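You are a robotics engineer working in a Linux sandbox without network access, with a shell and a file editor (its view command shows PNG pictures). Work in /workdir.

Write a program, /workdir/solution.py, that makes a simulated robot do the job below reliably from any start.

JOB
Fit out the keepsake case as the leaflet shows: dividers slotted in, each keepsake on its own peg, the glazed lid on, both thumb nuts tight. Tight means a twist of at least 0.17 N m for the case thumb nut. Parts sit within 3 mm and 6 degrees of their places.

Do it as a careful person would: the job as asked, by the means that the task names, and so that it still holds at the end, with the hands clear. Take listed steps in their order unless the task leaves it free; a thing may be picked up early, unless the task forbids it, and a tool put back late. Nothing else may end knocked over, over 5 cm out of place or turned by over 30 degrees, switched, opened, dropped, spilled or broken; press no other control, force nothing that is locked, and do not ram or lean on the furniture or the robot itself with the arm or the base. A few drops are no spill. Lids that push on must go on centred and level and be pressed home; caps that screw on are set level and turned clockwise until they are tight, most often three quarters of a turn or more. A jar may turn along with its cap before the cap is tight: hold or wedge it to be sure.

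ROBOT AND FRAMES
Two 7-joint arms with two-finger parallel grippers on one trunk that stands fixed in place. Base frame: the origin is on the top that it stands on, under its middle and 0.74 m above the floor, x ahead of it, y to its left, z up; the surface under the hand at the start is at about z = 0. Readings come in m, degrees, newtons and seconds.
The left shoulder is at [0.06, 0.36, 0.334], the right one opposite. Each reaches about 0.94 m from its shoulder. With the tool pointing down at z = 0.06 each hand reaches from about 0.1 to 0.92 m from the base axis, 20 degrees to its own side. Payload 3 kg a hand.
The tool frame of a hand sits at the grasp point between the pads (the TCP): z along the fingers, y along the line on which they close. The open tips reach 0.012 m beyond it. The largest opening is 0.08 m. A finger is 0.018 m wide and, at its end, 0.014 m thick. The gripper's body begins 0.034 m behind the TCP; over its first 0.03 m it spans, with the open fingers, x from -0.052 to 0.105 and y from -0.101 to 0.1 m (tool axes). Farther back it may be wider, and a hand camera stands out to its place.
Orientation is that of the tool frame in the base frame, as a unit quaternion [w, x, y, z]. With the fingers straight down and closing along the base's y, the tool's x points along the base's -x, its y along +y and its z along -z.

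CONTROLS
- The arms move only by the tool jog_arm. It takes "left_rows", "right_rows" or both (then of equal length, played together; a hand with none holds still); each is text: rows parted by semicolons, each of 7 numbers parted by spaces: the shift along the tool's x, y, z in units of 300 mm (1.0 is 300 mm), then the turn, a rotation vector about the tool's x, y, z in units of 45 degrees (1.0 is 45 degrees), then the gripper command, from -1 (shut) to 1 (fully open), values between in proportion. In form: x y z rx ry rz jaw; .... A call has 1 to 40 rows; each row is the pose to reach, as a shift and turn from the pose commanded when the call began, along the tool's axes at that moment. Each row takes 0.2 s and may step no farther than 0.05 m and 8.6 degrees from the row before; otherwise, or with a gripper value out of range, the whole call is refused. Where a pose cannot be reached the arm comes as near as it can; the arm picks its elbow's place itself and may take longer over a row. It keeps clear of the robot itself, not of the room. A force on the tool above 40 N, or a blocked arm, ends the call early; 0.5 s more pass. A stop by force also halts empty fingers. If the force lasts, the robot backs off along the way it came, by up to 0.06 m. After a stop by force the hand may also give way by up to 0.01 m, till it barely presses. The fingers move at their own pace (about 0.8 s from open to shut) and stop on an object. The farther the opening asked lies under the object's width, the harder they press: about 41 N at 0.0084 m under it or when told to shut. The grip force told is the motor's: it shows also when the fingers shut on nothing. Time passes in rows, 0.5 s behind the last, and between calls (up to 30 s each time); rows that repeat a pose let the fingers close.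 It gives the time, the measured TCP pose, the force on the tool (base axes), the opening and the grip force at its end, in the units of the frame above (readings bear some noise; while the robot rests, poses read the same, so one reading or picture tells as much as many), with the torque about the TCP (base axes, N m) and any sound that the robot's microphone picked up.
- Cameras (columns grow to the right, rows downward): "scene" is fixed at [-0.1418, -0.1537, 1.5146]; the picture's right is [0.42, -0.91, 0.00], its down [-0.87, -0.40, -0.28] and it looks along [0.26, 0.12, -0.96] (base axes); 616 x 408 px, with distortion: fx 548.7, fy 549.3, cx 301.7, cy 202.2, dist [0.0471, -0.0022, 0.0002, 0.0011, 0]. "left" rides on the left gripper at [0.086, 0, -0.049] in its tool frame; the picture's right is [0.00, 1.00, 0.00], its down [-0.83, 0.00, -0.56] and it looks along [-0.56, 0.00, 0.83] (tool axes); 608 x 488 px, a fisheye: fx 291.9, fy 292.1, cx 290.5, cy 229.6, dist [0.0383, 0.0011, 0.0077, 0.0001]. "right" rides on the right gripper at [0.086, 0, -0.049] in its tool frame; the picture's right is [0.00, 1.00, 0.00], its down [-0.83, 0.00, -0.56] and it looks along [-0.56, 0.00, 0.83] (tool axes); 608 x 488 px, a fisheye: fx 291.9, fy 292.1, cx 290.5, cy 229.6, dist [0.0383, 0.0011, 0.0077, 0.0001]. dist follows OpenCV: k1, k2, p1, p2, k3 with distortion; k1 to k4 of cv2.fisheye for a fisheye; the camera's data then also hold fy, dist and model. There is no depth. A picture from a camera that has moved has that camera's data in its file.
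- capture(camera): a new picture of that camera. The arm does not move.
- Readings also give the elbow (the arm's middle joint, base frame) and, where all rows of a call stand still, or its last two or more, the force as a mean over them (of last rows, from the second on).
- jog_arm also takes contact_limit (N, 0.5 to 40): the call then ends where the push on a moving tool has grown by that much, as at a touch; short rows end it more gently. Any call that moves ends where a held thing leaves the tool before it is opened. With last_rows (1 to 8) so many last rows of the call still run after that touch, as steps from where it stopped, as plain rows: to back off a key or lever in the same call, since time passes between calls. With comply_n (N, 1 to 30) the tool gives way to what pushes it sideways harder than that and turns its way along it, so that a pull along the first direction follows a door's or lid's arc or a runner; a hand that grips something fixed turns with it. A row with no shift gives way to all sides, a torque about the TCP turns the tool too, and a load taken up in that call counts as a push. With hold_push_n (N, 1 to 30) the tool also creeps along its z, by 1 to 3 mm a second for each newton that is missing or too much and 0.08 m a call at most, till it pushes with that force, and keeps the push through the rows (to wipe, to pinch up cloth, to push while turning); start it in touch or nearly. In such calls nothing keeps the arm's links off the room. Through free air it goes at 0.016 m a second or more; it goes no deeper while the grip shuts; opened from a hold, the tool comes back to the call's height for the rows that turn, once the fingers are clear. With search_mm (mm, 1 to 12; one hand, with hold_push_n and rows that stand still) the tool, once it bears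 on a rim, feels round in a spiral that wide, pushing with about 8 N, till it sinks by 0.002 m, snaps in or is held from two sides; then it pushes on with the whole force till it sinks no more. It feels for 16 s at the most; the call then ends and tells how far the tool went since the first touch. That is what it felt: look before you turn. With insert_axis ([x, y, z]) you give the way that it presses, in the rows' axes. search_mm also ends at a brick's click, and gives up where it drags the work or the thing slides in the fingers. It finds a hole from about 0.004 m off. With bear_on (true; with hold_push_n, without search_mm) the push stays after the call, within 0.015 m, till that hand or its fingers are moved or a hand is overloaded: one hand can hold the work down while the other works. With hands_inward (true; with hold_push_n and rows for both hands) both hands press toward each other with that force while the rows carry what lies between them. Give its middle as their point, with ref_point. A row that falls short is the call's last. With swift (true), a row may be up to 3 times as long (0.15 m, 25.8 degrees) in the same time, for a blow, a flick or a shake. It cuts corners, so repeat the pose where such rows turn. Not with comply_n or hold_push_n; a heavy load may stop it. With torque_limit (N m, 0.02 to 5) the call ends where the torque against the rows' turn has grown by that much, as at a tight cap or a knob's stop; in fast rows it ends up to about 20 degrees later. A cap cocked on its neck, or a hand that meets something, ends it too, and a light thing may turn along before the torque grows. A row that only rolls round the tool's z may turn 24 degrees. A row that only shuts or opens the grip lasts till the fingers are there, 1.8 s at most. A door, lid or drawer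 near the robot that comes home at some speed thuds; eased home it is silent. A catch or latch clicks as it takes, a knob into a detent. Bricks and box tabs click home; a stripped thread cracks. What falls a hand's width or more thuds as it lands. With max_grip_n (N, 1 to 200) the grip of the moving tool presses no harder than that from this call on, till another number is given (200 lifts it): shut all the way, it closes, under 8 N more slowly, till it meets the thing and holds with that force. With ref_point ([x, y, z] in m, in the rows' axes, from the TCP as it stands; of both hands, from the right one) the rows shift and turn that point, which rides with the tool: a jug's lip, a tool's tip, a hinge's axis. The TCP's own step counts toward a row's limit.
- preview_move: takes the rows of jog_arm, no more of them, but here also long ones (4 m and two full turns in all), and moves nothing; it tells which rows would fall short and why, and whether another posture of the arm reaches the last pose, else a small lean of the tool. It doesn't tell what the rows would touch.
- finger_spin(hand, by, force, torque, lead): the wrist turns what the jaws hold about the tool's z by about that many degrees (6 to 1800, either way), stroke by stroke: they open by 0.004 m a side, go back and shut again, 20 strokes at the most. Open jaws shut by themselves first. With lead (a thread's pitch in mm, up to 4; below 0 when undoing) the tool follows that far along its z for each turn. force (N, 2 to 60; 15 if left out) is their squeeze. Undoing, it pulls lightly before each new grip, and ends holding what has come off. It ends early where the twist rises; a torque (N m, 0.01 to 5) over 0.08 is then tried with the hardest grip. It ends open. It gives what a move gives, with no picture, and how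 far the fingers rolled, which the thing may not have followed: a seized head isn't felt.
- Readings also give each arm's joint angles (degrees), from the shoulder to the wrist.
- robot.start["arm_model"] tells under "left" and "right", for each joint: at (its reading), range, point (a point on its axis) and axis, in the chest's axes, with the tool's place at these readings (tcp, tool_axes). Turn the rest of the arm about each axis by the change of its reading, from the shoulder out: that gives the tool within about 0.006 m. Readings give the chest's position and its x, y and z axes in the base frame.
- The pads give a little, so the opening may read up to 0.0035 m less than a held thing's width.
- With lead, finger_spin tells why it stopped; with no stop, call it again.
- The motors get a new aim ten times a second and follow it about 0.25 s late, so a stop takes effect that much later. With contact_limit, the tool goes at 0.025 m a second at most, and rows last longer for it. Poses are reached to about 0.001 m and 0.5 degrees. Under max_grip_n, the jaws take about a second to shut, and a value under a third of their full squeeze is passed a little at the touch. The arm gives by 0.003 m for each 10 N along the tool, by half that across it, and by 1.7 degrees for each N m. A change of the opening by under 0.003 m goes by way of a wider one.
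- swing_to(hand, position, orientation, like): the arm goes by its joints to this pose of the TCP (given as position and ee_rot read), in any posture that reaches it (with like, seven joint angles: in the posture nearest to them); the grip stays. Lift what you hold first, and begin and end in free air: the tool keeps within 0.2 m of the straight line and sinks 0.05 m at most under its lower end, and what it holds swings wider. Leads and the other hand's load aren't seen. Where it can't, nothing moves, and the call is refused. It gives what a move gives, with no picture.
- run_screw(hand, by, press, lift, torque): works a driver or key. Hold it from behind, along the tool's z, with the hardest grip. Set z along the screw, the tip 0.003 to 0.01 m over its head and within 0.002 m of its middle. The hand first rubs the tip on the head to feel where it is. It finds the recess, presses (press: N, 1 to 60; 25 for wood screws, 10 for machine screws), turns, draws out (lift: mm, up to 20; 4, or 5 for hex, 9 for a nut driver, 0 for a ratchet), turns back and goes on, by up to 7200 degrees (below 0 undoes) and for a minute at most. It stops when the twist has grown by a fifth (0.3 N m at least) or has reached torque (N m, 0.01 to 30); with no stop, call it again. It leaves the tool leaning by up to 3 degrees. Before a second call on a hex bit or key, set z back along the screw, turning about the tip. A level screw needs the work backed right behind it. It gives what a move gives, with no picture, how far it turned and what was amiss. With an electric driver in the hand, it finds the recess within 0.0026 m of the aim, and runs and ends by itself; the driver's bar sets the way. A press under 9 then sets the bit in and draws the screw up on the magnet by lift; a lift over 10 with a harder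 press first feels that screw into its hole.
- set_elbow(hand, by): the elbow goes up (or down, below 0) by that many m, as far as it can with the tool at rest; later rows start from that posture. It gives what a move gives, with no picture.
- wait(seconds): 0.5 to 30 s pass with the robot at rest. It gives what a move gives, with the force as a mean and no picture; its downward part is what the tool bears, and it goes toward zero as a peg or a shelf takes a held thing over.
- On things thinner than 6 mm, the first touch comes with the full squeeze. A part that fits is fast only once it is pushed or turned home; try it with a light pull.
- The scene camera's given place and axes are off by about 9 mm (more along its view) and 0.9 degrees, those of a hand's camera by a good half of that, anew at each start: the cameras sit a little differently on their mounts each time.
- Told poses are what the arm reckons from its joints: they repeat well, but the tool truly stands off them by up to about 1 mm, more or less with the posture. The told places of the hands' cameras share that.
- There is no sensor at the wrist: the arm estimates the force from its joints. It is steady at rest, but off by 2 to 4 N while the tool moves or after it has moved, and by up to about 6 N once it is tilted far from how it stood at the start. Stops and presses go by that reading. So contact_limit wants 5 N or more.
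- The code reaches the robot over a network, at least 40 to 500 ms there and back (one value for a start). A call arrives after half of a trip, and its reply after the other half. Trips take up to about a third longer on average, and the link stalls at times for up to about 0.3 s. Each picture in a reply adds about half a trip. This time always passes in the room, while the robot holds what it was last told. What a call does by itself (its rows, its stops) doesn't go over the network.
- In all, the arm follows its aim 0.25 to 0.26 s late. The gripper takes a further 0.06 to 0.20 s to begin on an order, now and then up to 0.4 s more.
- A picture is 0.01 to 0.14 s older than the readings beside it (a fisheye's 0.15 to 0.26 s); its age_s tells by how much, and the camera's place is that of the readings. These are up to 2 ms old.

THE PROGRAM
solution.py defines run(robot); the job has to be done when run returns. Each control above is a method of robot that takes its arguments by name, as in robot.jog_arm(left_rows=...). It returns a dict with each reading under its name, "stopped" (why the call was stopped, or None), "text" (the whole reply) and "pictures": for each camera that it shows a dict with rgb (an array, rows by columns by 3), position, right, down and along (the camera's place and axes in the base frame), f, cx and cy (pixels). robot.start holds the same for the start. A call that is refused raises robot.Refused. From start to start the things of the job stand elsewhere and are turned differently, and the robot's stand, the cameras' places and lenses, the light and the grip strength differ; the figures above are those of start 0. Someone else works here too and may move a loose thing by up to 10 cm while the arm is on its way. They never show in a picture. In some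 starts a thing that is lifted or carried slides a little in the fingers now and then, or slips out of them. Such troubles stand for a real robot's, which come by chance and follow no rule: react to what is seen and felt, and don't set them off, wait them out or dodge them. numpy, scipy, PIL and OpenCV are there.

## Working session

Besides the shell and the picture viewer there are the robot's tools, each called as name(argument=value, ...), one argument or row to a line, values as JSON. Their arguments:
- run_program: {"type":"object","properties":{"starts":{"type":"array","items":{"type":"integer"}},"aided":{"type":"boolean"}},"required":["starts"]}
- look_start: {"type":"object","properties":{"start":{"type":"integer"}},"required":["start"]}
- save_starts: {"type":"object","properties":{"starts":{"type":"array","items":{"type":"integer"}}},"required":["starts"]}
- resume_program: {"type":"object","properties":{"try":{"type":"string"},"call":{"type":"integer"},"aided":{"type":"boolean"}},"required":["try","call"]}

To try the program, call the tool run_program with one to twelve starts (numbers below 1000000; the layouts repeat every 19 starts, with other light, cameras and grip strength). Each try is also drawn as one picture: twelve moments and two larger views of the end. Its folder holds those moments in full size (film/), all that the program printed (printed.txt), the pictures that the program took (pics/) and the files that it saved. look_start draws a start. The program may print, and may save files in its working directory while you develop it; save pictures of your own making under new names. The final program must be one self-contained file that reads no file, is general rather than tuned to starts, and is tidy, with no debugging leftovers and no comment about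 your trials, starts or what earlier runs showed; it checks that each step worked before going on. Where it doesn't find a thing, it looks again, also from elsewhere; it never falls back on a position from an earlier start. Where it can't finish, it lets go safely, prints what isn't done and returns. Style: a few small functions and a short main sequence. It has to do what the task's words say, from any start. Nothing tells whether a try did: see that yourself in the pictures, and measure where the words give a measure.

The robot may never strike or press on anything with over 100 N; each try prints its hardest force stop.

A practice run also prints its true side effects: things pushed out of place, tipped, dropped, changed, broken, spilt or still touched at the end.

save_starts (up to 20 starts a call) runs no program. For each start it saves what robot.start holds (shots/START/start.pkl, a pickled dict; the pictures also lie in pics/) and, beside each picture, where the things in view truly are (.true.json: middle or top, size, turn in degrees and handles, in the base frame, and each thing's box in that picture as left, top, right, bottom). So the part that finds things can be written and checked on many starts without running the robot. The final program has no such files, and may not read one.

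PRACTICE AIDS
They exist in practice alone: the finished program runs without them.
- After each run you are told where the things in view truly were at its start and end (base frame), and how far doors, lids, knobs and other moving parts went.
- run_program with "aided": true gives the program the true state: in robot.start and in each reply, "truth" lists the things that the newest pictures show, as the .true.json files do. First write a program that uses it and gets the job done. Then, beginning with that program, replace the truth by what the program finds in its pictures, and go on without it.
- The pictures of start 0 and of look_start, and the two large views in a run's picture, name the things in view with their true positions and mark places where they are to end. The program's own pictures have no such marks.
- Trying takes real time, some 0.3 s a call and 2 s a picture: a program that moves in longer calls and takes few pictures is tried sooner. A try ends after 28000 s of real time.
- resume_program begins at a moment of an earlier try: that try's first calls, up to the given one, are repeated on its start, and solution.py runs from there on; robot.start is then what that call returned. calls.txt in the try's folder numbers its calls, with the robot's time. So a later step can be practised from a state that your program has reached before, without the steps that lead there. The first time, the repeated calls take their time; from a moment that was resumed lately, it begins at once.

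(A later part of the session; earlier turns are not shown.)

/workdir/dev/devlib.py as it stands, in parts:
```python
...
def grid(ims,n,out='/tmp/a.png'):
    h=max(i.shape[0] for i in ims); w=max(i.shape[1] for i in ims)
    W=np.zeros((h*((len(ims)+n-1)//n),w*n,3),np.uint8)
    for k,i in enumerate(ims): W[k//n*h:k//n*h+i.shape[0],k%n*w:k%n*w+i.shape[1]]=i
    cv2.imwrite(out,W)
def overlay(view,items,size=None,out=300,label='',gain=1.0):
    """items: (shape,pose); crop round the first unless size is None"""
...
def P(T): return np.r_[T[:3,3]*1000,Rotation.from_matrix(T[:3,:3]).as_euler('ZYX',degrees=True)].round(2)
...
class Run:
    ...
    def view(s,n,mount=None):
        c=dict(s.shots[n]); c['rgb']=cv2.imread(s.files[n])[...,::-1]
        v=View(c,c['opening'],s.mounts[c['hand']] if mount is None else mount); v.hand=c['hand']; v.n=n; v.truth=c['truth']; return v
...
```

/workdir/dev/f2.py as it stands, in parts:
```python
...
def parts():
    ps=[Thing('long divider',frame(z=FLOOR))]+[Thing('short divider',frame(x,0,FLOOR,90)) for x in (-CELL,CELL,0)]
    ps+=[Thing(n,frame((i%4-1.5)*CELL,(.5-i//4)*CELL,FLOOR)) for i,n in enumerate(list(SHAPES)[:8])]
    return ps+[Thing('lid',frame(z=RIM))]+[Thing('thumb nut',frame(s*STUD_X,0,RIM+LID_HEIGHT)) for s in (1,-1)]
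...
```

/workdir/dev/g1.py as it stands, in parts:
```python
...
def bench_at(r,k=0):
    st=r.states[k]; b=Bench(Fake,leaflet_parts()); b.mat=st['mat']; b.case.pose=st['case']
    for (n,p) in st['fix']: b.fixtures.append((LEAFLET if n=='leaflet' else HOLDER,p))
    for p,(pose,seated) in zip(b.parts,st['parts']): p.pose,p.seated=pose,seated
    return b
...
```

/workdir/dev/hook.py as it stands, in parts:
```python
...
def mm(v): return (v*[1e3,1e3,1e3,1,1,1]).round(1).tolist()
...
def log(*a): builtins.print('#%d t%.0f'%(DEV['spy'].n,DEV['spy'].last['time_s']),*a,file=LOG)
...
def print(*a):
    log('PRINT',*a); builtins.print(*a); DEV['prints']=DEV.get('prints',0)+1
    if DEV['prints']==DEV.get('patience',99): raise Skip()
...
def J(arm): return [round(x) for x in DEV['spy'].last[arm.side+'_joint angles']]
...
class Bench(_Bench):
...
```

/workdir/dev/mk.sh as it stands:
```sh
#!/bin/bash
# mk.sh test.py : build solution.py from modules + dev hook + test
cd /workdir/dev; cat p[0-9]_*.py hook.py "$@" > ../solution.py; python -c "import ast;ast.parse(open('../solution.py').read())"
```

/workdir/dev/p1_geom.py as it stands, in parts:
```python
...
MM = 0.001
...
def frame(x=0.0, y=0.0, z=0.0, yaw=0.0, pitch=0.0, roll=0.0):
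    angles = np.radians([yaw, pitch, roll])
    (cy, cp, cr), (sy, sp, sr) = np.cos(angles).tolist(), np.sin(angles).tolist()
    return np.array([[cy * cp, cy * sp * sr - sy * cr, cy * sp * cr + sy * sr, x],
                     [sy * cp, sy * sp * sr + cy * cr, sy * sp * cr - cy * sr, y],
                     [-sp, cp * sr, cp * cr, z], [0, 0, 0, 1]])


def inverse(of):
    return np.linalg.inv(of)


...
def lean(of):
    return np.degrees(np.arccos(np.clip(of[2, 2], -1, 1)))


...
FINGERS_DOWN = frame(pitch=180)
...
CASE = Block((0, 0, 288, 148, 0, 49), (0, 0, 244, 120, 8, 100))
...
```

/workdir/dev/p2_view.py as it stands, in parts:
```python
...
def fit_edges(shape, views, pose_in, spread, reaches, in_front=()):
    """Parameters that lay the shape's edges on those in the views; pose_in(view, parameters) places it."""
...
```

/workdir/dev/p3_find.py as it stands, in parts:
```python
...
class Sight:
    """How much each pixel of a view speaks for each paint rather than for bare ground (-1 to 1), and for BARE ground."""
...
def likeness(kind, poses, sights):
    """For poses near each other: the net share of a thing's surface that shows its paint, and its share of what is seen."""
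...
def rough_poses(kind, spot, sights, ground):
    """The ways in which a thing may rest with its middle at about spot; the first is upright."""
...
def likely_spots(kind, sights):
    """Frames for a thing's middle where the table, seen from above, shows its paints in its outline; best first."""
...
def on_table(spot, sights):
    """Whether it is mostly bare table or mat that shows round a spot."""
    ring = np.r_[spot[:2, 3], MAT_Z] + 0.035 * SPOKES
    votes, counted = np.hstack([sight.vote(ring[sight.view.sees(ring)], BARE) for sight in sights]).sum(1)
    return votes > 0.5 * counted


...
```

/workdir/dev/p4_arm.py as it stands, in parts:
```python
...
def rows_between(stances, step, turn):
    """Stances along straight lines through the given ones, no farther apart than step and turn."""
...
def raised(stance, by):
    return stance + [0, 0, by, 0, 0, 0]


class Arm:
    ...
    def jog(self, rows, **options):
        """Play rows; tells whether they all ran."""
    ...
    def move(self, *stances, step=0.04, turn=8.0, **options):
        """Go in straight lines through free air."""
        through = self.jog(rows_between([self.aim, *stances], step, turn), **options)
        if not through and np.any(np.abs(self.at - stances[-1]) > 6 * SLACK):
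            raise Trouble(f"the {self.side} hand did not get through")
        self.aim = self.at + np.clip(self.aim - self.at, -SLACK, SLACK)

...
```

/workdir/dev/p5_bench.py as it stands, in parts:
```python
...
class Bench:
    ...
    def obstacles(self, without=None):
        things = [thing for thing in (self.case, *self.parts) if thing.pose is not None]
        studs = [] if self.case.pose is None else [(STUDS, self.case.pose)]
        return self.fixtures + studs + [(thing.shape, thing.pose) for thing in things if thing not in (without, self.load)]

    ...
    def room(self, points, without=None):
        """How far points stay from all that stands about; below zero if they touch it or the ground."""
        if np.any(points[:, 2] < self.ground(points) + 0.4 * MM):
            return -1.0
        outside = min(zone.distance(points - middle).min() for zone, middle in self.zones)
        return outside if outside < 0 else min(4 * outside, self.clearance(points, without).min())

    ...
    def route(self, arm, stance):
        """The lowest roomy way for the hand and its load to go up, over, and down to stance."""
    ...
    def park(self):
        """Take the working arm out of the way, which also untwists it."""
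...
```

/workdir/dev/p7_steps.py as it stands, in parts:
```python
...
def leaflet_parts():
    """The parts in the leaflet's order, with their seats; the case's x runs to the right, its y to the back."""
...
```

```bash
cd /workdir/dev; export OMP_NUM_THREADS=1 OPENBLAS_NUM_THREADS=1; grep -h calibrate ../runs/029_start*/log.txt | cut -c1-130 | sed -n '1,30p'; cat > c6.py <<'E'
from devlib import *
r=Run('029_start64'); r.mounts={}
ns=sorted(r.shots); print([(n,r.shots[n]['hand']) for n in ns])
vs=[r.view(n,np.eye(4)) for n in ns if r.shots[n]['hand']=='left']
case=frame(.4073,.2144,.009,-90.1)
grid([overlay(v,[(CASE,case)],None,456,str(v.n)) for v in vs],3)
E
python c6.py
```

```text
#34 t45 calibrate right mount [-5.9, -4.6, -0.5, 0.1, -0.1, -0.6] case [406.7, 215.6, 9.0, -90.1, 0.0, 0.0] | 
#64 t89 calibrate left mount [-1.0, 0.6, 4.1, -0.1, -0.1, 0.6] case [407.1, 216.0, 9.0, -90.0, 0.0, 0.0] | 
#34 t43 calibrate right mount [-0.9, -7.8, 4.8, -0.4, 0.4, -0.5] case [406.5, 114.5, 9.0, -90.0, 0.0, 0.0] | 
#65 t83 calibrate left mount [1.0, 2.4, 22.5, -0.4, 0.7, 0.0] case [406.8, 114.0, 9.0, -90.0, 0.0, 0.0] | 
#34 t39 calibrate right mount [1.5, 1.1, 9.0, -0.5, -0.6, -0.2] case [407.1, 114.5, 9.0, -90.1, 0.0, 0.0] | 
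#65 t76 calibrate left mount [2.8, 2.2, -0.4, 0.1, 0.4, 0.2] case [407.0, 114.3, 9.0, -90.0, 0.0, 0.0] | 
#34 t44 calibrate right mount [0.2, 3.8, -8.8, 0.0, 0.1, -0.4] case [400.0, 117.8, 9.0, -89.9, 0.0, 0.0] | 
#65 t83 calibrate left mount [2.0, -0.4, 6.7, -0.2, -0.4, -0.1] case [400.4, 118.4, 9.0, -89.9, 0.0, 0.0] | 
#34 t45 calibrate right mount [-5.4, 0.4, -9.3, 0.2, -0.2, -0.7] case [407.1, 114.8, 9.0, -90.0, 0.0, 0.0] | 
#65 t87 calibrate left mount [0.8, 3.2, -1.1, -0.5, 0.5, -0.2] case [407.1, 114.2, 9.0, -90.0, 0.0, 0.0] | 
#34 t41 calibrate right mount [2.4, -1.5, -1.2, 0.1, 0.5, 0.1] case [420.6, 201.3, 9.0, -94.7, 0.0, 0.0] | 
#64 t78 calibrate left mount [-2.8, 0.3, 3.3, 0.1, 1.0, -0.0] case [419.9, 201.9, 9.0, -94.6, 0.0, 0.0] | 
#34 t48 calibrate right mount [-2.1, -0.7, -0.6, -0.1, 0.2, -0.0] case [407.3, 214.4, 9.0, -90.1, 0.0, 0.0] | 
#64 t94 calibrate TROUBLE the pictures of the case do not agree 
#34 t39 calibrate right mount [7.1, -3.0, 3.1, 0.2, 0.1, -0.3] case [401.7, 68.7, 9.0, -90.0, 0.0, 0.0] | 
#65 t76 calibrate left mount [-2.6, 0.2, 4.2, -0.0, 0.2, -0.1] case [406.2, 65.1, 9.0, -90.0, 0.0, 0.0] | 
#34 t44 calibrate right mount [-1.3, 3.2, 2.2, 0.7, 0.1, -0.6] case [407.2, 214.3, 9.0, -90.1, 0.0, 0.0] | 
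#64 t93 calibrate left mount [4.8, -5.1, -9.9, 0.3, 0.4, -0.1] case [406.5, 213.9, 9.0, -90.0, 0.0, 0.0] | 
#34 t42 calibrate right mount [1.2, -1.4, -5.0, -0.0, -0.1, -0.3] case [406.8, 164.2, 9.0, -90.0, 0.0, 0.0] | 
#65 t80 calibrate left mount [-0.3, 2.9, 2.4, -0.3, 0.2, 0.1] case [406.9, 164.8, 9.0, -90.0, 0.0, 0.0] | 
#34 t49 calibrate right mount [-2.8, -1.2, 5.0, 0.3, 0.3, -0.5] case [356.9, 64.8, 9.0, -90.0, 0.0, 0.0] | 
#65 t95 calibrate left mount [-1.2, -0.6, 4.4, 0.1, -0.1, -0.3] case [356.1, 64.7, 9.0, -90.0, 0.0, 0.0] | 
#34 t39 calibrate right mount [1.9, 5.7, -10.0, 0.2, 0.1, 0.1] case [406.9, 216.1, 9.0, -90.0, 0.0, 0.0] | 
#64 t76 calibrate left mount [3.8, -1.1, 3.5, -0.1, 0.2, 0.3] case [407.1, 215.4, 9.0, -90.0, 0.0, 0.0] | 
[(10, 'right'), (14, 'right'), (18, 'right'), (22, 'right'), (26, 'right'), (30, 'right'), (34, 'right'), (40, 'left'), (44, 'left'), (48, 'left'), (52, 'left'), (56, 'left'), (60, 'left'), (64, 'left')]
```

View /tmp/a.png

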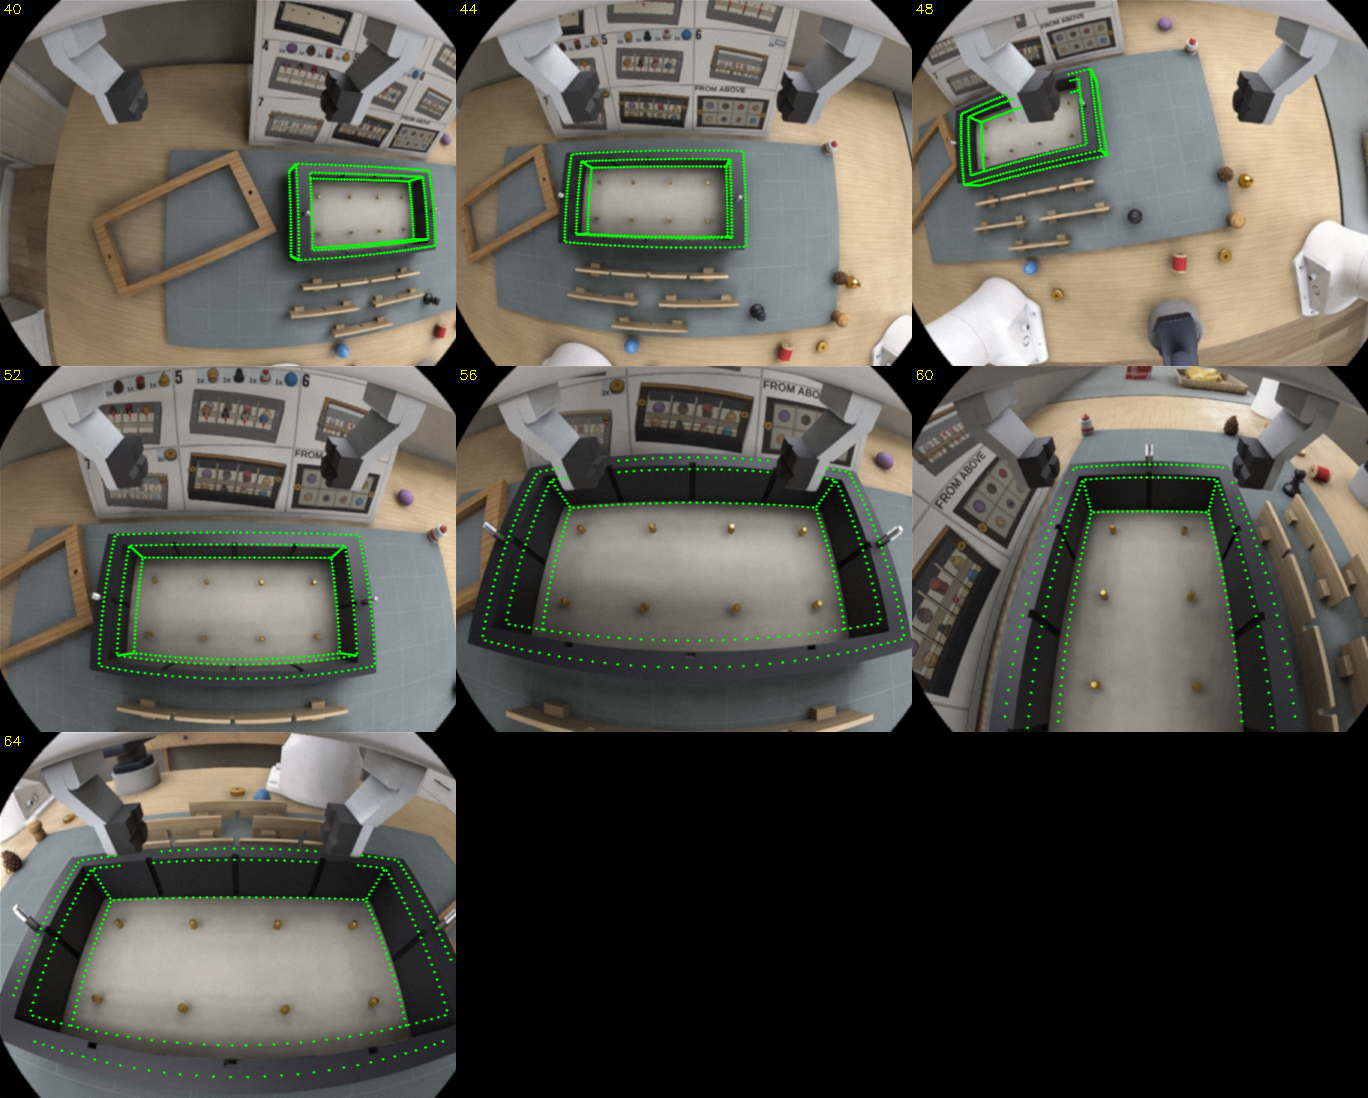

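```bash
cd /workdir/dev; export OMP_NUM_THREADS=1 OPENBLAS_NUM_THREADS=1; cat > c6.py <<'E'
from devlib import *
def tries(views,case,n=8):
    def pose_in(view, p):
        return view.told @ inverse(view.told @ frame(*p[:6])) @ guess @ frame(*p[6:])
    chance = np.random.default_rng(0)
    spread = [6 * MM, 6 * MM, 9 * MM, 0.8, 0.8, 0.8, 6 * MM, 6 * MM, 0.2 * MM, 2]
    for _ in range(n):
        t0=time.time()
        guess = case @ frame(*chance.normal(size=4) * [7 * MM, 7 * MM, 0, 1])
        found, support, c = fit_edges(CASE, views, pose_in, spread, (20, 10, 4, 1, 1))
        print('  %.2f'%support,c,P(frame(*found[:6])),P(guess @ frame(*found[6:]))[:4],'%.1fs'%(time.time()-t0))
for name,hand in (('029_start64','left'),('029_start65','right'),('029_start65','left'),('029_start59','left')):
    r=Run(name); ns=[n for n in sorted(r.shots) if r.shots[n]['hand']==hand][:7]
    vs=[r.view(n,np.eye(4)) for n in ns]
    t=[t for v in vs for t in v.truth if t['name']=='keepsake case'][0]; print(name,hand,t['centre'])
    tries(vs,frame(*t['centre'][:2],.009,t['yaw']))
E
python c6.py
```

```text
029_start64 left [0.407, 0.215, 0.046]
  0.73 2625 [ 0.18  1.17 10.17 -0.64 -0.69 -0.07] [406.99 214.76   9.08 -90.23] 0.8s
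  0.73 2625 [ 0.19  1.17 10.18 -0.65 -0.69 -0.07] [407.   214.76   9.09 -90.22] 0.9s
  0.73 2625 [ 0.19  1.17 10.17 -0.64 -0.69 -0.07] [407.   214.75   9.09 -90.23] 0.8s
  0.73 2625 [ 0.18  1.17 10.18 -0.64 -0.69 -0.07] [407.   214.76   9.08 -90.23] 0.8s
  0.73 2625 [ 0.2   1.17 10.17 -0.64 -0.69 -0.07] [407.   214.75   9.09 -90.23] 0.9s
  0.73 2625 [ 0.19  1.17 10.17 -0.64 -0.69 -0.07] [407.   214.75   9.09 -90.23] 0.9s
  0.73 2625 [ 0.19  1.17 10.17 -0.64 -0.69 -0.07] [407.   214.75   9.09 -90.23] 0.8s
  0.73 2625 [ 0.2   1.17 10.17 -0.64 -0.69 -0.07] [407.   214.75   9.09 -90.23] 0.8s
029_start65 right [0.407, 0.065, 0.046]
  0.90 2485 [ 2.34  1.56  5.04  0.19  0.23 -0.37] [406.82  64.82   9.2  -90.02] 0.8s
  0.90 2485 [ 2.33  1.56  5.04  0.19  0.23 -0.37] [406.82  64.82   9.2  -90.02] 0.8s
  0.90 2485 [ 2.34  1.56  5.04  0.19  0.23 -0.37] [406.82  64.82   9.2  -90.02] 0.8s
  0.90 2485 [ 2.34  1.56  5.04  0.19  0.23 -0.37] [406.82  64.82   9.2  -90.02] 0.8s
  0.90 2485 [ 2.34  1.56  5.04  0.19  0.23 -0.37] [406.82  64.82   9.2  -90.02] 0.8s
  0.90 2485 [ 2.33  1.56  5.04  0.19  0.23 -0.37] [406.82  64.82   9.2  -90.02] 0.8s
  0.90 2485 [ 2.34  1.56  5.04  0.19  0.23 -0.37] [406.82  64.81   9.2  -90.02] 0.8s
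  0.90 2485 [ 2.33  1.56  5.04  0.19  0.23 -0.37] [406.82  64.82   9.2  -90.02] 0.8s
029_start65 left [0.407, 0.065, 0.046]
  0.92 2481 [-2.59  0.16  4.16 -0.05  0.17 -0.09] [406.2   65.1    9.17 -90.01] 0.8s
  0.92 2481 [-2.59  0.16  4.15 -0.05  0.17 -0.09] [406.2   65.1    9.17 -90.01] 0.7s
  0.92 2481 [-2.59  0.16  4.16 -0.05  0.17 -0.09] [406.2   65.1    9.17 -90.01] 0.7s
  0.79 2462 [ 6.14  0.39  4.46 -0.15  0.13  0.05] [406.18  73.57   8.81 -89.93] 0.7s
  0.92 2481 [-2.59  0.16  4.16 -0.05  0.17 -0.09] [406.2   65.1    9.17 -90.01] 0.7s
  0.92 2481 [-2.58  0.16  4.15 -0.05  0.17 -0.09] [406.2   65.1    9.17 -90.01] 0.7s
  0.92 2481 [-2.59  0.16  4.15 -0.05  0.17 -0.09] [406.2   65.1    9.17 -90.01] 0.7s
  0.92 2481 [-2.59  0.16  4.15 -0.05  0.17 -0.09] [406.2   65.1    9.17 -90.01] 0.7s
029_start59 left [0.407, 0.115, 0.046]
  0.89 2466 [ 1.03  2.39 22.46 -0.41  0.69  0.02] [406.83 113.97   9.31 -89.98] 0.8s
  0.89 2466 [ 1.03  2.39 22.46 -0.41  0.69  0.02] [406.83 113.97   9.32 -89.98] 0.9s
  0.70 2480 [ 6.37 -1.17 21.28 -0.49  0.72  0.14] [402.83 119.36   8.97 -89.86] 0.9s
  0.57 2441 [-9.69 -5.68 19.46 -0.37  0.94  0.08] [398.06 126.43   9.26 -89.94] 0.8s
  0.89 2466 [ 1.03  2.39 22.46 -0.41  0.69  0.02] [406.83 113.97   9.31 -89.98] 1.1s
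  0.89 2466 [ 1.03  2.39 22.46 -0.41  0.69  0.02] [406.83 113.97   9.32 -89.98] 0.9s
  0.89 2466 [ 1.03  2.39 22.46 -0.41  0.69  0.02] [406.83 113.97   9.31 -89.98] 0.8s
  0.89 2466 [ 1.03  2.39 22.46 -0.41  0.69  0.02] [406.83 113.97   9.32 -89.98] 0.8s
```

```bash
cd /workdir/dev; export OMP_NUM_THREADS=1 OPENBLAS_NUM_THREADS=1; cat > sup.py <<'E'
import sys,glob,re,collections,numpy as np
for d in sorted(glob.glob(f'/workdir/runs/{sys.argv[1]}_start*')):
    R=collections.defaultdict(list); part=None
    for l in open(d+'/log.txt'):
        w=l.split()
        if len(w)>3 and w[2]=='=====': part=w[3] if w[3] in('lid','long','short') else w[4]
        if '|' in l and w[2] in('look_at_load','take_aim','check_seat','close_in'):
            s=[float(x) for x in re.findall(r'(\d\.\d\d)/',l.split('|')[1])]
            if s: R[w[2]].append((min(s[1::2]) if w[2]=='close_in' else s[-1],part))
    print(d[-2:],*['%s: %s'%(k[:7],' '.join('%.2f%s'%(a,b[:4]) for a,b in sorted(v)[:3])) for k,v in R.items()],sep=' | ')
E
python sup.py 029; grep -h 'TROUBLE' ../runs/029_start{58,61,62,63,72,74}/log.txt | grep -v 'take TROUB' | cut -c1-170
```

```text
58 | close_i: 0.52cone 0.56cone 0.59cone | look_at: 0.68cone 0.72bell 0.73long | take_ai: 0.64nut 0.72lid 0.74shor | check_s: 0.65cone 0.69shor 0.69shor
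59 | close_i: 0.58cone 0.65shel 0.74pawn | look_at: 0.56shel 0.61shel 0.67long | take_ai: 0.57nut 0.57nut 0.59nut | check_s: 0.59cone 0.75reel 0.77pawn
60 | close_i: 0.60cone 0.68shel 0.73reel | look_at: 0.64bell 0.65cone 0.70shel | take_ai: 0.57nut 0.59nut 0.62nut | check_s: 0.59shel 0.65cone 0.72ligh
61 | close_i: 0.56cone 0.64shel 0.65reel | look_at: 0.73pawn 0.74cone 0.75shel | take_ai: 0.77pawn 0.78bell 0.78reel | check_s: 0.64cone 0.78pawn 0.86reel
62 | close_i: 0.51nut 0.59cone 0.66shel | look_at: 0.62cone 0.73pawn 0.76shor | take_ai: 0.72shor 0.76lid 0.76reel | check_s: 0.63cone 0.71shor 0.76ligh
63 | close_i: 0.62cone 0.62pawn 0.70shel | look_at: 0.71cone 0.77long 0.79ligh | take_ai: 0.65lid 0.73pawn 0.77bell | check_s: 0.55shel 0.62cone 0.73nut
64
65 | close_i: 0.35cork 0.41cork 0.41long | look_at: 0.48cork 0.48shor 0.75cone | take_ai: 0.65shor 0.67shor 0.69shor | check_s: 0.54cone 0.76reel 0.78shel
66 | close_i: 0.57shel 0.59cone 0.77ligh | look_at: 0.62cone 0.67bell 0.72ligh | take_ai: 0.57lid 0.63lid 0.69nut | check_s: 0.66cone 0.70ligh 0.79pawn
70 | close_i: 0.70cone 0.71shel 0.79shel | look_at: 0.80shel 0.84shel 0.85long | take_ai: 0.78shel 0.79shel 0.80shel | check_s: 0.93shel 0.98shor 0.99long
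72 | close_i: 0.38cone 0.44cone 0.59cone | look_at: 0.61cone 0.65bell 0.76pawn | take_ai: 0.68lid 0.70lid 0.73ligh | check_s: 0.68cone 0.81nut 0.83reel
74 | close_i: 0.53cone 0.62shel 0.73reel | look_at: 0.54cone 0.85pawn 0.85shel | take_ai: 0.70lid 0.75reel 0.76shor | check_s: 0.66cone 0.76ligh 0.83pawn
#172 t281 take_aim TROUBLE it slipped out of the fingers 
#452 t729 close_in TROUBLE the left hand did not get through 101:0.82/166 101:0.82/166 100:0.80/306 100:0.81/140
#713 t1200 install TROUBLE the toy lighthouse could not be put in its place 0.85/4265 0.85/4265 98:0.79/735 0.91/1994 0.24/2090 0.83/4014 0.83/4014 90:0.86/722 0.87/2125 
#584 t1137 look_at_load TROUBLE it does not show in the fingers as it should 179:0.41/73
#584 t1137 take_aim TROUBLE it does not show in the fingers as it should 179:0.41/73
#261 t506 set_down TROUBLE it slipped out of the fingers 
#561 t984 approach TROUBLE no hand finds room to get there 
#310 t472 close_in TROUBLE it is not where it was 0.93/97 0.93/97 0.55/212 0.22/115
#332 t495 close_in TROUBLE the right hand did not get through 0.96/98 0.96/98
#556 t839 approach TROUBLE the right hand did not get through 
```

```bash
cd /workdir/dev; export OMP_NUM_THREADS=1 OPENBLAS_NUM_THREADS=1; cat > c7.py <<'E'
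from g1 import *
r=Run('029_start61'); b=bench_at(r,10); part=b.parts[10]
ns=[n for n in sorted(r.shots) if 569<n<=581]; views=[r.view(n) for n in ns]; print(ns)
pose=part.pose; k=part.kind
grid([overlay(v,[(k.shape,pose)],0.14,400,str(v.n)) for v in views],3)
sights=[Sight(v,b.obstacles(part),b.mat) for v in views]; part.pose=None
print('likeness',likeness(k,pose[None],sights))
for spot in itertools.islice(likely_spots(k,sights),6):
    print(P(spot)[:2],'room %.3f'%b.room(spot[None,:3,3]),on_table(spot,sights),[(round(float(f.gain),3),round(float(f.share),2),int(lean(f.pose))) for f in rough_poses(k,spot,sights,b.ground)])
E
python c7.py
```

```text
[573, 577, 581]
likeness (array([0.0861]), array([0.4928]))
[ 376. -260.] room -0.007 True [(-0.017, -0.26, 0)]
[ 144. -152.] room 0.054 True [(-0.178, -0.91, 0)]
[ 296. -260.] room 0.073 True [(-0.071, -0.26, 0)]
[ 272. -124.] room 0.097 True [(-0.216, -0.86, 0)]
[292. -20.] room 0.034 True [(-0.068, -0.66, 0)]
[ 332. -408.] room 0.144 True [(-0.215, -0.93, 0)]
```

View /tmp/a.png

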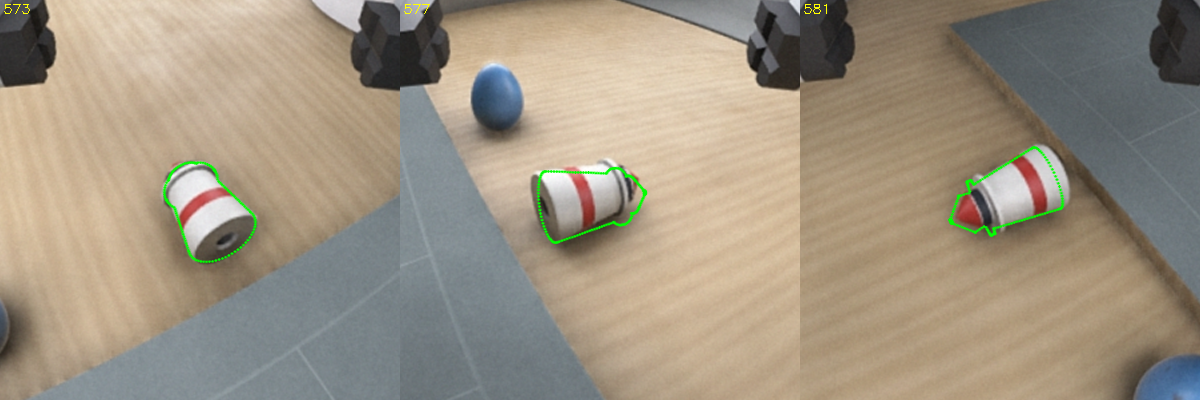

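```bash
cd /workdir/dev; grep -v 'head pan\| search ' ../runs/029_start70/log.txt | awk '/===== pine cone/{f=1} f' | cut -d'|' -f1 | cut -c1-260 | uniq -f2 | head -24; for s in 58 61 62 65 74; do echo "-- $s"; grep -B2 'passed its limit' ../runs/029_start$s/log.txt | grep -v ' search ' | cut -d'|' -f1 | cut -c1-200; done
```

```text
#336 t512 ===== pine cone cpu 68
#339 t522 preview right hand would fall short: row 35, 36, 37, 38, 39, 40 (row 35: the arm would meet the robot's body; short by 0.007 m and 103.0 degrees; another posture of the
#340 t522 preview right hand would fall short: row 35, 36, 37, 38, 39, 40 (row 35: the arm would meet the robot's body; short by 0.006 m and 96.0 degrees; another posture of the 
#344 t534 approach right [60.3, 59.7, 21.8, 180.0, -15.0, 0.0] direct False 
#353 t544 close_in at [59.0, 61.0, 18.0] err [-0.3, -0.4, -1.2] tilt 0/0 
#356 t548 take width 24.8 in hand [-5.0, 0.0, -21.7, 179.9, -15.1, 0.0] 
#357 t548 preview right hand would fall short: row 2 (row 2: the arm would meet the robot's body; short by 0.038 m and 0.0 degrees; another posture of the arm reaches the last po
#358 t548 preview right hand would fall short: row 2, 3 (row 2: the arm would meet the robot's body; short by 0.038 m and 0.0 degrees; another posture of the arm reaches the last
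#359 t548 preview right hand would fall short: row 2 (row 2: the arm would meet the robot's body; short by 0.038 m and 0.0 degrees; another posture of the arm reaches the last po
#363 t548 preview right hand would fall short: row 2, 3 (row 2: the arm would meet the robot's body; short by 0.038 m and 0.0 degrees; another posture of the arm reaches the last
#364 t548 preview right hand would fall short: row 2 (row 2: the arm would meet the robot's body; short by 0.038 m and 0.0 degrees; another posture of the arm reaches the last po
#368 t548 preview right hand would fall short: row 2, 3 (row 2: the arm would meet the robot's body; short by 0.038 m and 0.0 degrees; another posture of the arm reaches the last
#369 t548 preview right hand would fall short: row 2 (row 2: the arm would meet the robot's body; short by 0.038 m and 0.0 degrees; another posture of the arm reaches the last po
#371 t548 preview right hand would fall short: row 2, 3, 23, 24, 25, 26, 27, 28 (row 2: the arm would meet the robot's body; short by 0.038 m and 0.0 degrees; another posture of 
#372 t553 jog_arm  None ["right hand out of reach, approached as far as the arm can: row 2 (row 2: the arm would meet the robot's body; short by 0.038 m and 0.0 degrees)"] 
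#373 t553 jog_arm  None ["right hand out of reach, approached as far as the arm can: row 1 (row 1: the arm would meet the robot's body; short by 0.036 m and 0.0 degrees)"] 
#373 t553 set_down TROUBLE the right hand did not get through 
#373 t553 PRINT pine cone: the right hand did not get through
#375 t555 jog_arm  None ["right hand out of reach, approached as far as the arm can: row 1 (row 1: the arm would meet the robot's body; short by 0.01 m and 0.0 degrees)"] 
#375 t555 PRINT The hand does not come free: the right hand did not get through
#376 t555 preview right hand would fall short: row 1 (row 1: the arm would meet the robot's body; short by 0.038 m and 0.0 degrees; another posture of the arm reaches the last po
#377 t555 preview right hand would fall short: row 1, 2 (row 1: the arm would meet the robot's body; short by 0.038 m and 0.0 degrees; another posture of the arm reaches the last
#378 t555 preview right hand would fall short: row 1 (row 1: the arm would meet the robot's body; short by 0.038 m and 0.0 degrees; another posture of the arm reaches the last po
#382 t555 preview right hand would fall short: row 1, 2 (row 1: the arm would meet the robot's body; short by 0.038 m and 0.0 degrees; another posture of the arm reaches the last
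-- 58
#370 t672 check_seat at [437.0, 186.0, 33.0] err [-0.5, 0.2, 0.0] tilt 0/0 fit [-0.1, 1.0, 0.2, -0.0, -0.9, 0.6] sup 0.82 
#370 t672 ===== table bell cpu 82
#374 t688 jog_arm STOP stopped in row 32 (right hand): the force on the tool passed its limit at 40 N (the readings are from after the stop); the commanded pose is now the measured one ['stopped in ro
-- 61
#466 t750 look_closer at [125.0, -11.0, 9.0] err [-0.5, 1.2, -0.6] tilt 99/99 doubtful False 
#472 t777 approach right [114.1, -10.6, 12.4, 178.7, -0.0, -0.0] direct False 
#478 t785 jog_arm STOP stopped in row 2 (right hand): the force on the tool passed its limit at 40 N (the readings are from after the stop); the commanded pose is now the measured one ['stopped in row
#481 t788 jog_arm STOP stopped in row 1 (right hand): the force on the tool passed its limit at 40 N (the readings are from after the stop); the commanded pose is now the measured one ['stopped in row
-- 62
#306 t516 check_seat at [438.0, 84.0, 33.0] err [0.1, -0.5, 0.0] tilt 0/0 fit [1.5, -1.5, -0.0, -0.0, -1.9, -2.6] sup 0.95 
#306 t516 ===== table bell cpu 66
#310 t532 jog_arm STOP stopped in row 25 (right hand): the force on the tool passed its limit at 40 N (the readings are from after the stop); the commanded pose is now the measured one ['stopped in ro
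-- 65
-- 74
#326 t489 look_closer at [624.0, -101.0, 19.0] err [-0.7, -0.7, 0.7] tilt 0/0 doubtful False 
#329 t492 approach right [624.3, -100.7, 34.2, 30.0, -0.0, -0.0] direct True 
#332 t495 jog_arm STOP stopped in row 2 (right hand): the force on the tool passed its limit at 40 N (the readings are from after the stop); the commanded pose is now the measured one ['stopped in row
--
#332 t495 take TROUBLE the right hand did not get through 0.96/98 0.96/98
#332 t495 PRINT bottle cork: the right hand did not get through
#340 t503 jog_arm STOP stopped in row 9 (right hand): the force on the tool passed its limit at 40 N (the readings are from after the stop); the commanded pose is now the measured one ['stopped in row
#340 t503 PRINT No look from there: the right hand did not get through
#342 t505 jog_arm STOP stopped in row 4 (right hand): the force on the tool passed its limit at 48 N (the readings are from after the stop); the commanded pose is now the measured one ['stopped in row
```

```bash
cd /workdir/dev; show(){ grep -v 'head pan\| search \| preview ' ../runs/029_start$1/log.txt | awk -v a=$2 -v b=$3 '{n=substr($1,2)+0} n>=a&&n<=b' | cut -d'|' -f1 | sed 's/(the readings are.*//' | cut -c1-200; }; show 58 374 385; echo; show 62 310 320; echo; show 61 443 490; echo; show 74 300 365; python - <<'E'
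from devlib import *
ims=[]
for s,ns in (('58',(374,)),('62',(310,)),('61',(472,478,481)),('74',(329,333,340,342))):
    r=Run('029_start'+s)
    for n in ns:
        k=min(k for k in r.shots if k>n); v=r.view(k); ims.append(overlay(v,[],None,450,'%s #%d'%(s,k))); print(s,k,P(v.tool@FINGERS_DOWN))
grid(ims,3)
E
```

```text
#374 t688 jog_arm STOP stopped in row 32 (right hand): the force on the tool passed its limit at 40 N 
#377 t700 approach right [600.7, -56.2, 18.0, 60.0, -18.0, 0.0] direct False 

#310 t532 jog_arm STOP stopped in row 25 (right hand): the force on the tool passed its limit at 40 N 
#313 t543 approach right [612.9, -176.1, 17.9, 45.0, -9.0, 0.0] direct False 

#443 t710 look_closer at [125.0, -11.0, 9.0] err [-0.5, 0.9, -0.7] tilt 100/99 doubtful False 
#446 t721 approach left [114.1, -11.1, 15.3, -180.1, -0.0, 0.0] direct False 
#452 t729 jog_arm STOP stopped in row 2 (left hand): the arm was blocked (arm near the robot's body); the commanded pose is now the measured one ["stopped in row 2 (left hand): the arm was blocked (ar
#452 t729 close_in TROUBLE the left hand did not get through 101:0.82/166 101:0.82/166 100:0.80/306 100:0.81/140
#452 t729 take TROUBLE the left hand did not get through 101:0.82/166 101:0.82/166 100:0.80/306 100:0.81/140
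#452 t729 PRINT chess pawn: the left hand did not get through
#466 t750 look_closer at [125.0, -11.0, 9.0] err [-0.5, 1.2, -0.6] tilt 99/99 doubtful False 
#472 t777 approach right [114.1, -10.6, 12.4, 178.7, -0.0, -0.0] direct False 
#478 t785 jog_arm STOP stopped in row 2 (right hand): the force on the tool passed its limit at 40 N 
#481 t788 jog_arm STOP stopped in row 1 (right hand): the force on the tool passed its limit at 40 N 
#481 t788 close_in at [125.0, -11.0, 9.0] err [-1.2, 0.5, -1.3] tilt 100/99 
#484 t794 take width 16.6 in hand [-29.7, 0.1, -1.2, -150.5, 78.8, -150.7] 
#488 t809 lower left -1.0 lag [-0.4, 1.0, -1.0, -0.1] F [-1.5, 1.5, 3.1, -0.01, -0.1, -0.18] 

#302 t465 check_seat at [437.0, 123.0, 35.0] err [-0.1, 1.3, 0.0] tilt 0/0 fit [-0.4, -0.4, -0.8, -0.0, 1.0, -0.1] sup 0.95 
#302 t465 ===== bottle cork cpu 57
#305 t468 approach right [577.9, -53.5, 33.3, 45.0, -0.0, -0.0] direct True 
#310 t472 TRUTH-CHANGE bottle cork [0.577, -0.054, 0.018] -> [0.625, -0.1, 0.018] tilt 0
#310 t472 close_in TROUBLE it is not where it was 0.93/97 0.93/97 0.55/212 0.22/115
#310 t472 take TROUBLE it is not where it was 0.93/97 0.93/97 0.55/212 0.22/115
#310 t472 PRINT bottle cork: it is not where it was
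#326 t489 look_closer at [624.0, -101.0, 19.0] err [-0.7, -0.7, 0.7] tilt 0/0 doubtful False 
#329 t492 approach right [624.3, -100.7, 34.2, 30.0, -0.0, -0.0] direct True 
#332 t495 jog_arm STOP stopped in row 2 (right hand): the force on the tool passed its limit at 40 N 
#332 t495 close_in TROUBLE the right hand did not get through 0.96/98 0.96/98
#332 t495 take TROUBLE the right hand did not get through 0.96/98 0.96/98
#332 t495 PRINT bottle cork: the right hand did not get through
#340 t503 jog_arm STOP stopped in row 9 (right hand): the force on the tool passed its limit at 40 N 
#340 t503 PRINT No look from there: the right hand did not get through
#342 t505 jog_arm STOP stopped in row 4 (right hand): the force on the tool passed its limit at 48 N 
#342 t505 PRINT No look from there: the right hand did not get through
#342 t505 look_closer at [625.0, -100.0, 17.0] err [0.2, -0.4, -0.6] tilt 0/0 doubtful False 
#345 t510 approach right [625.2, -100.4, 32.9, -30.0, -0.0, 0.0] direct True 
#354 t519 close_in at [625.0, -100.0, 18.0] err [0.2, 0.4, -0.4] tilt 0/0 
#357 t524 take width 26.2 in hand [0.1, 0.1, -33.1, 29.8, -0.2, 0.2] 
#362 t533 look_at_load change [0.0, 0.0, 0.0, -0.0, 0.0, 0.0] at [372.0, 308.0, 84.0] err [0.4, -0.0, -0.5] tilt 0/0 
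#362 t533 take_aim goal [374.3, 309.2, 50.0, 135.4, 0.2, -0.4] case [405.5, 216.9, 9.0, -89.7] [0.405, 0.216, 0.046] 
#364 t539 lower left 0.1 lag [-0.5, -0.4, 0.1, 0.3] F [-0.3, -0.3, 1.3, 0.08, 0.01, 0.04] 
58 379 [583.4  -85.41 123.3   59.99 -18.01   0.1 ]
62 315 [ 600.84 -188.21  126.99   45.23   -8.28    0.77]
61 474 [112.88 -10.9  123.71 178.73   0.06  -0.12]
61 480 [112.48 -11.56  13.22 178.9    1.33  -0.01]
61 495 [ 319.48 -139.88   91.83   90.04   -0.02   -0.17]
74 331 [ 624.   -100.14  144.21   30.06   -0.2    -0.28]
74 338 [ 608.38 -109.09   85.87   29.95  -14.85    0.06]
74 347 [ 624.08 -101.34  142.91  -29.82    0.19   -0.21]
74 347 [ 624.08 -101.34  142.91  -29.82    0.19   -0.21]
```

View /tmp/a.png

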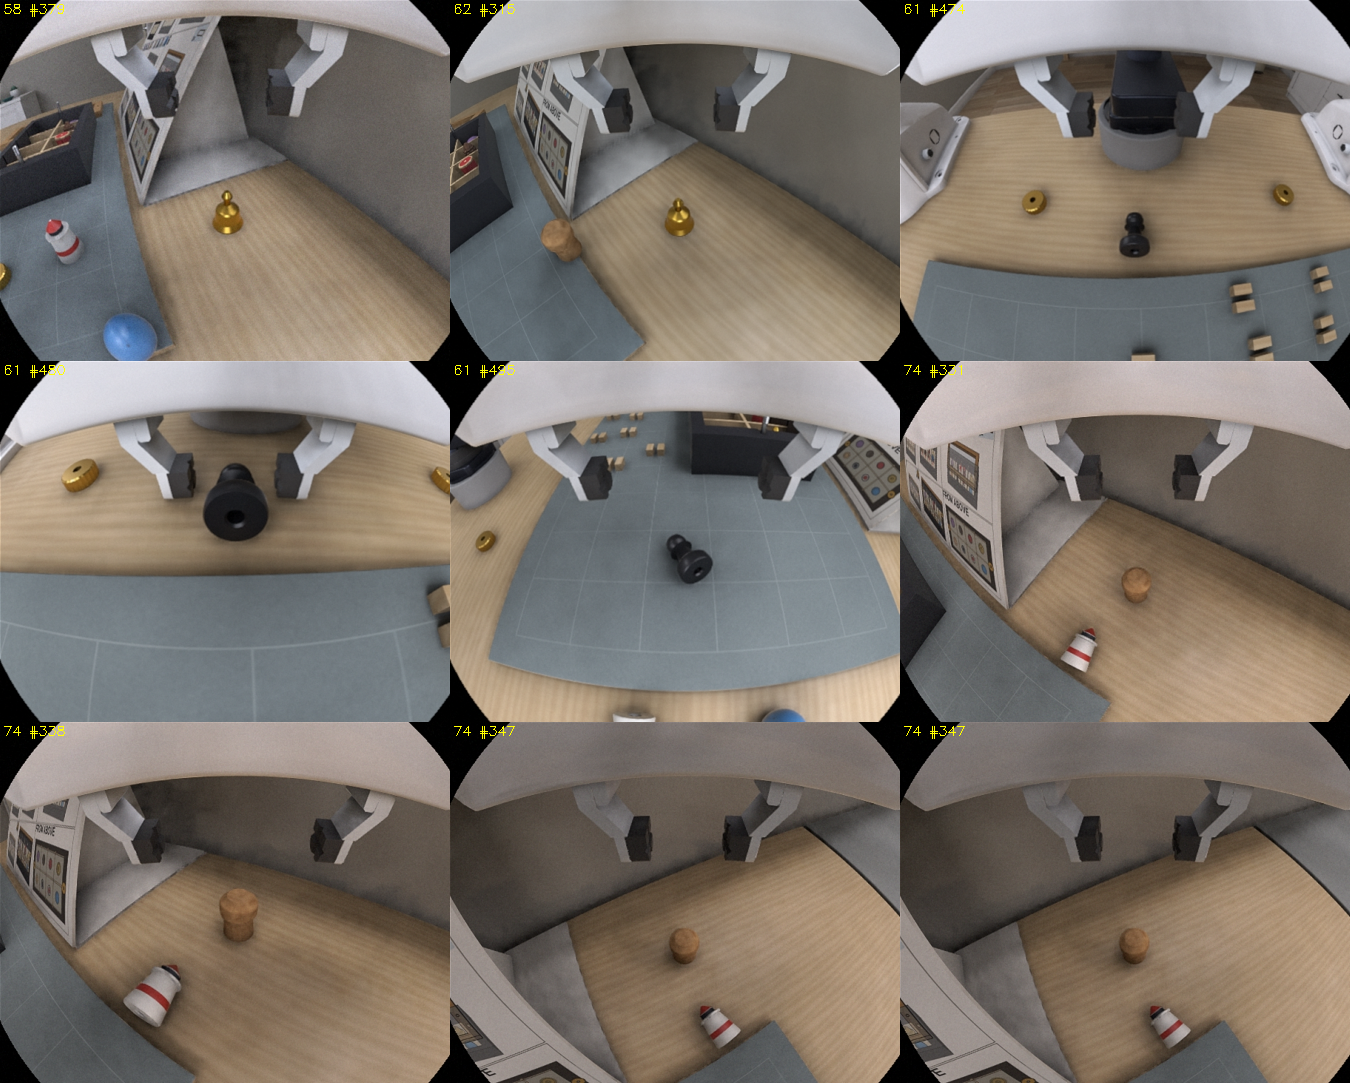

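```bash
cd /workdir/dev; cat > x10.py <<'E'


def main(robot):
    b=Bench(robot,leaflet_parts()); pr=builtins.print
    for b.arm in b.arms:
        b.arm.move(raised(b.arm.aim, max(0, 0.37 - b.arm.aim[2]))); b.park()
    arm=b.arms[1]; b.arm=arm; S=np.array([MM]*3+[1]*3); arm.gap=.042
    def feel(a,z,step=.004):
        for row in rows_between([arm.aim,np.array(z)*S],step,8):
            arm.jog([row]*2); l=robot.last; F=np.array(l['right_contact_force'])
            if np.linalg.norm(F)>7 or l['stopped']: break
        pr(a,mm(arm.at),'lag',mm(arm.at-row),'F',F,'T',l['right_wrist_torque'],J(arm),str(l['stopped'])[:60])
    L=[t for t in robot.start['truth'] if t['name']=='keepsake case'][0]['centre']
    if L[1]<.2:
        top=np.array([114,-11,124,178.7,0,0])*S
        arm.move(*b.route(arm,top)); arm.move(np.array([114,-11,50,178.7,0,0])*S)
        feel('mast',[114,-11,8,178.7,0,0],.002); robot.capture(camera='scene'); robot.capture(camera='left')
        arm.move(top)
    else:
        for yaw,z in ((30,130),(-30,130),(60,130),(30,170),(30,100),(0,130),(60,60)):
            top=np.array([560,-200,z,yaw,0,0])*S
            arm.move(raised(arm.aim,max(0,.1-arm.aim[2])),raised(top,max(0,.1-top[2])),top) if arm.aim[2]<.3 else arm.move(*b.route(arm,top))
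            arm.move(np.array([620-abs(yaw)*.7,-200,z,yaw,0,0])*S)
            feel('wall',[690,-200,z,yaw,0,0])
            if yaw==30 and z==130: robot.capture(camera='scene')
            arm.move(top)
E
./mk.sh x10.py
```

```text
(no output)
```

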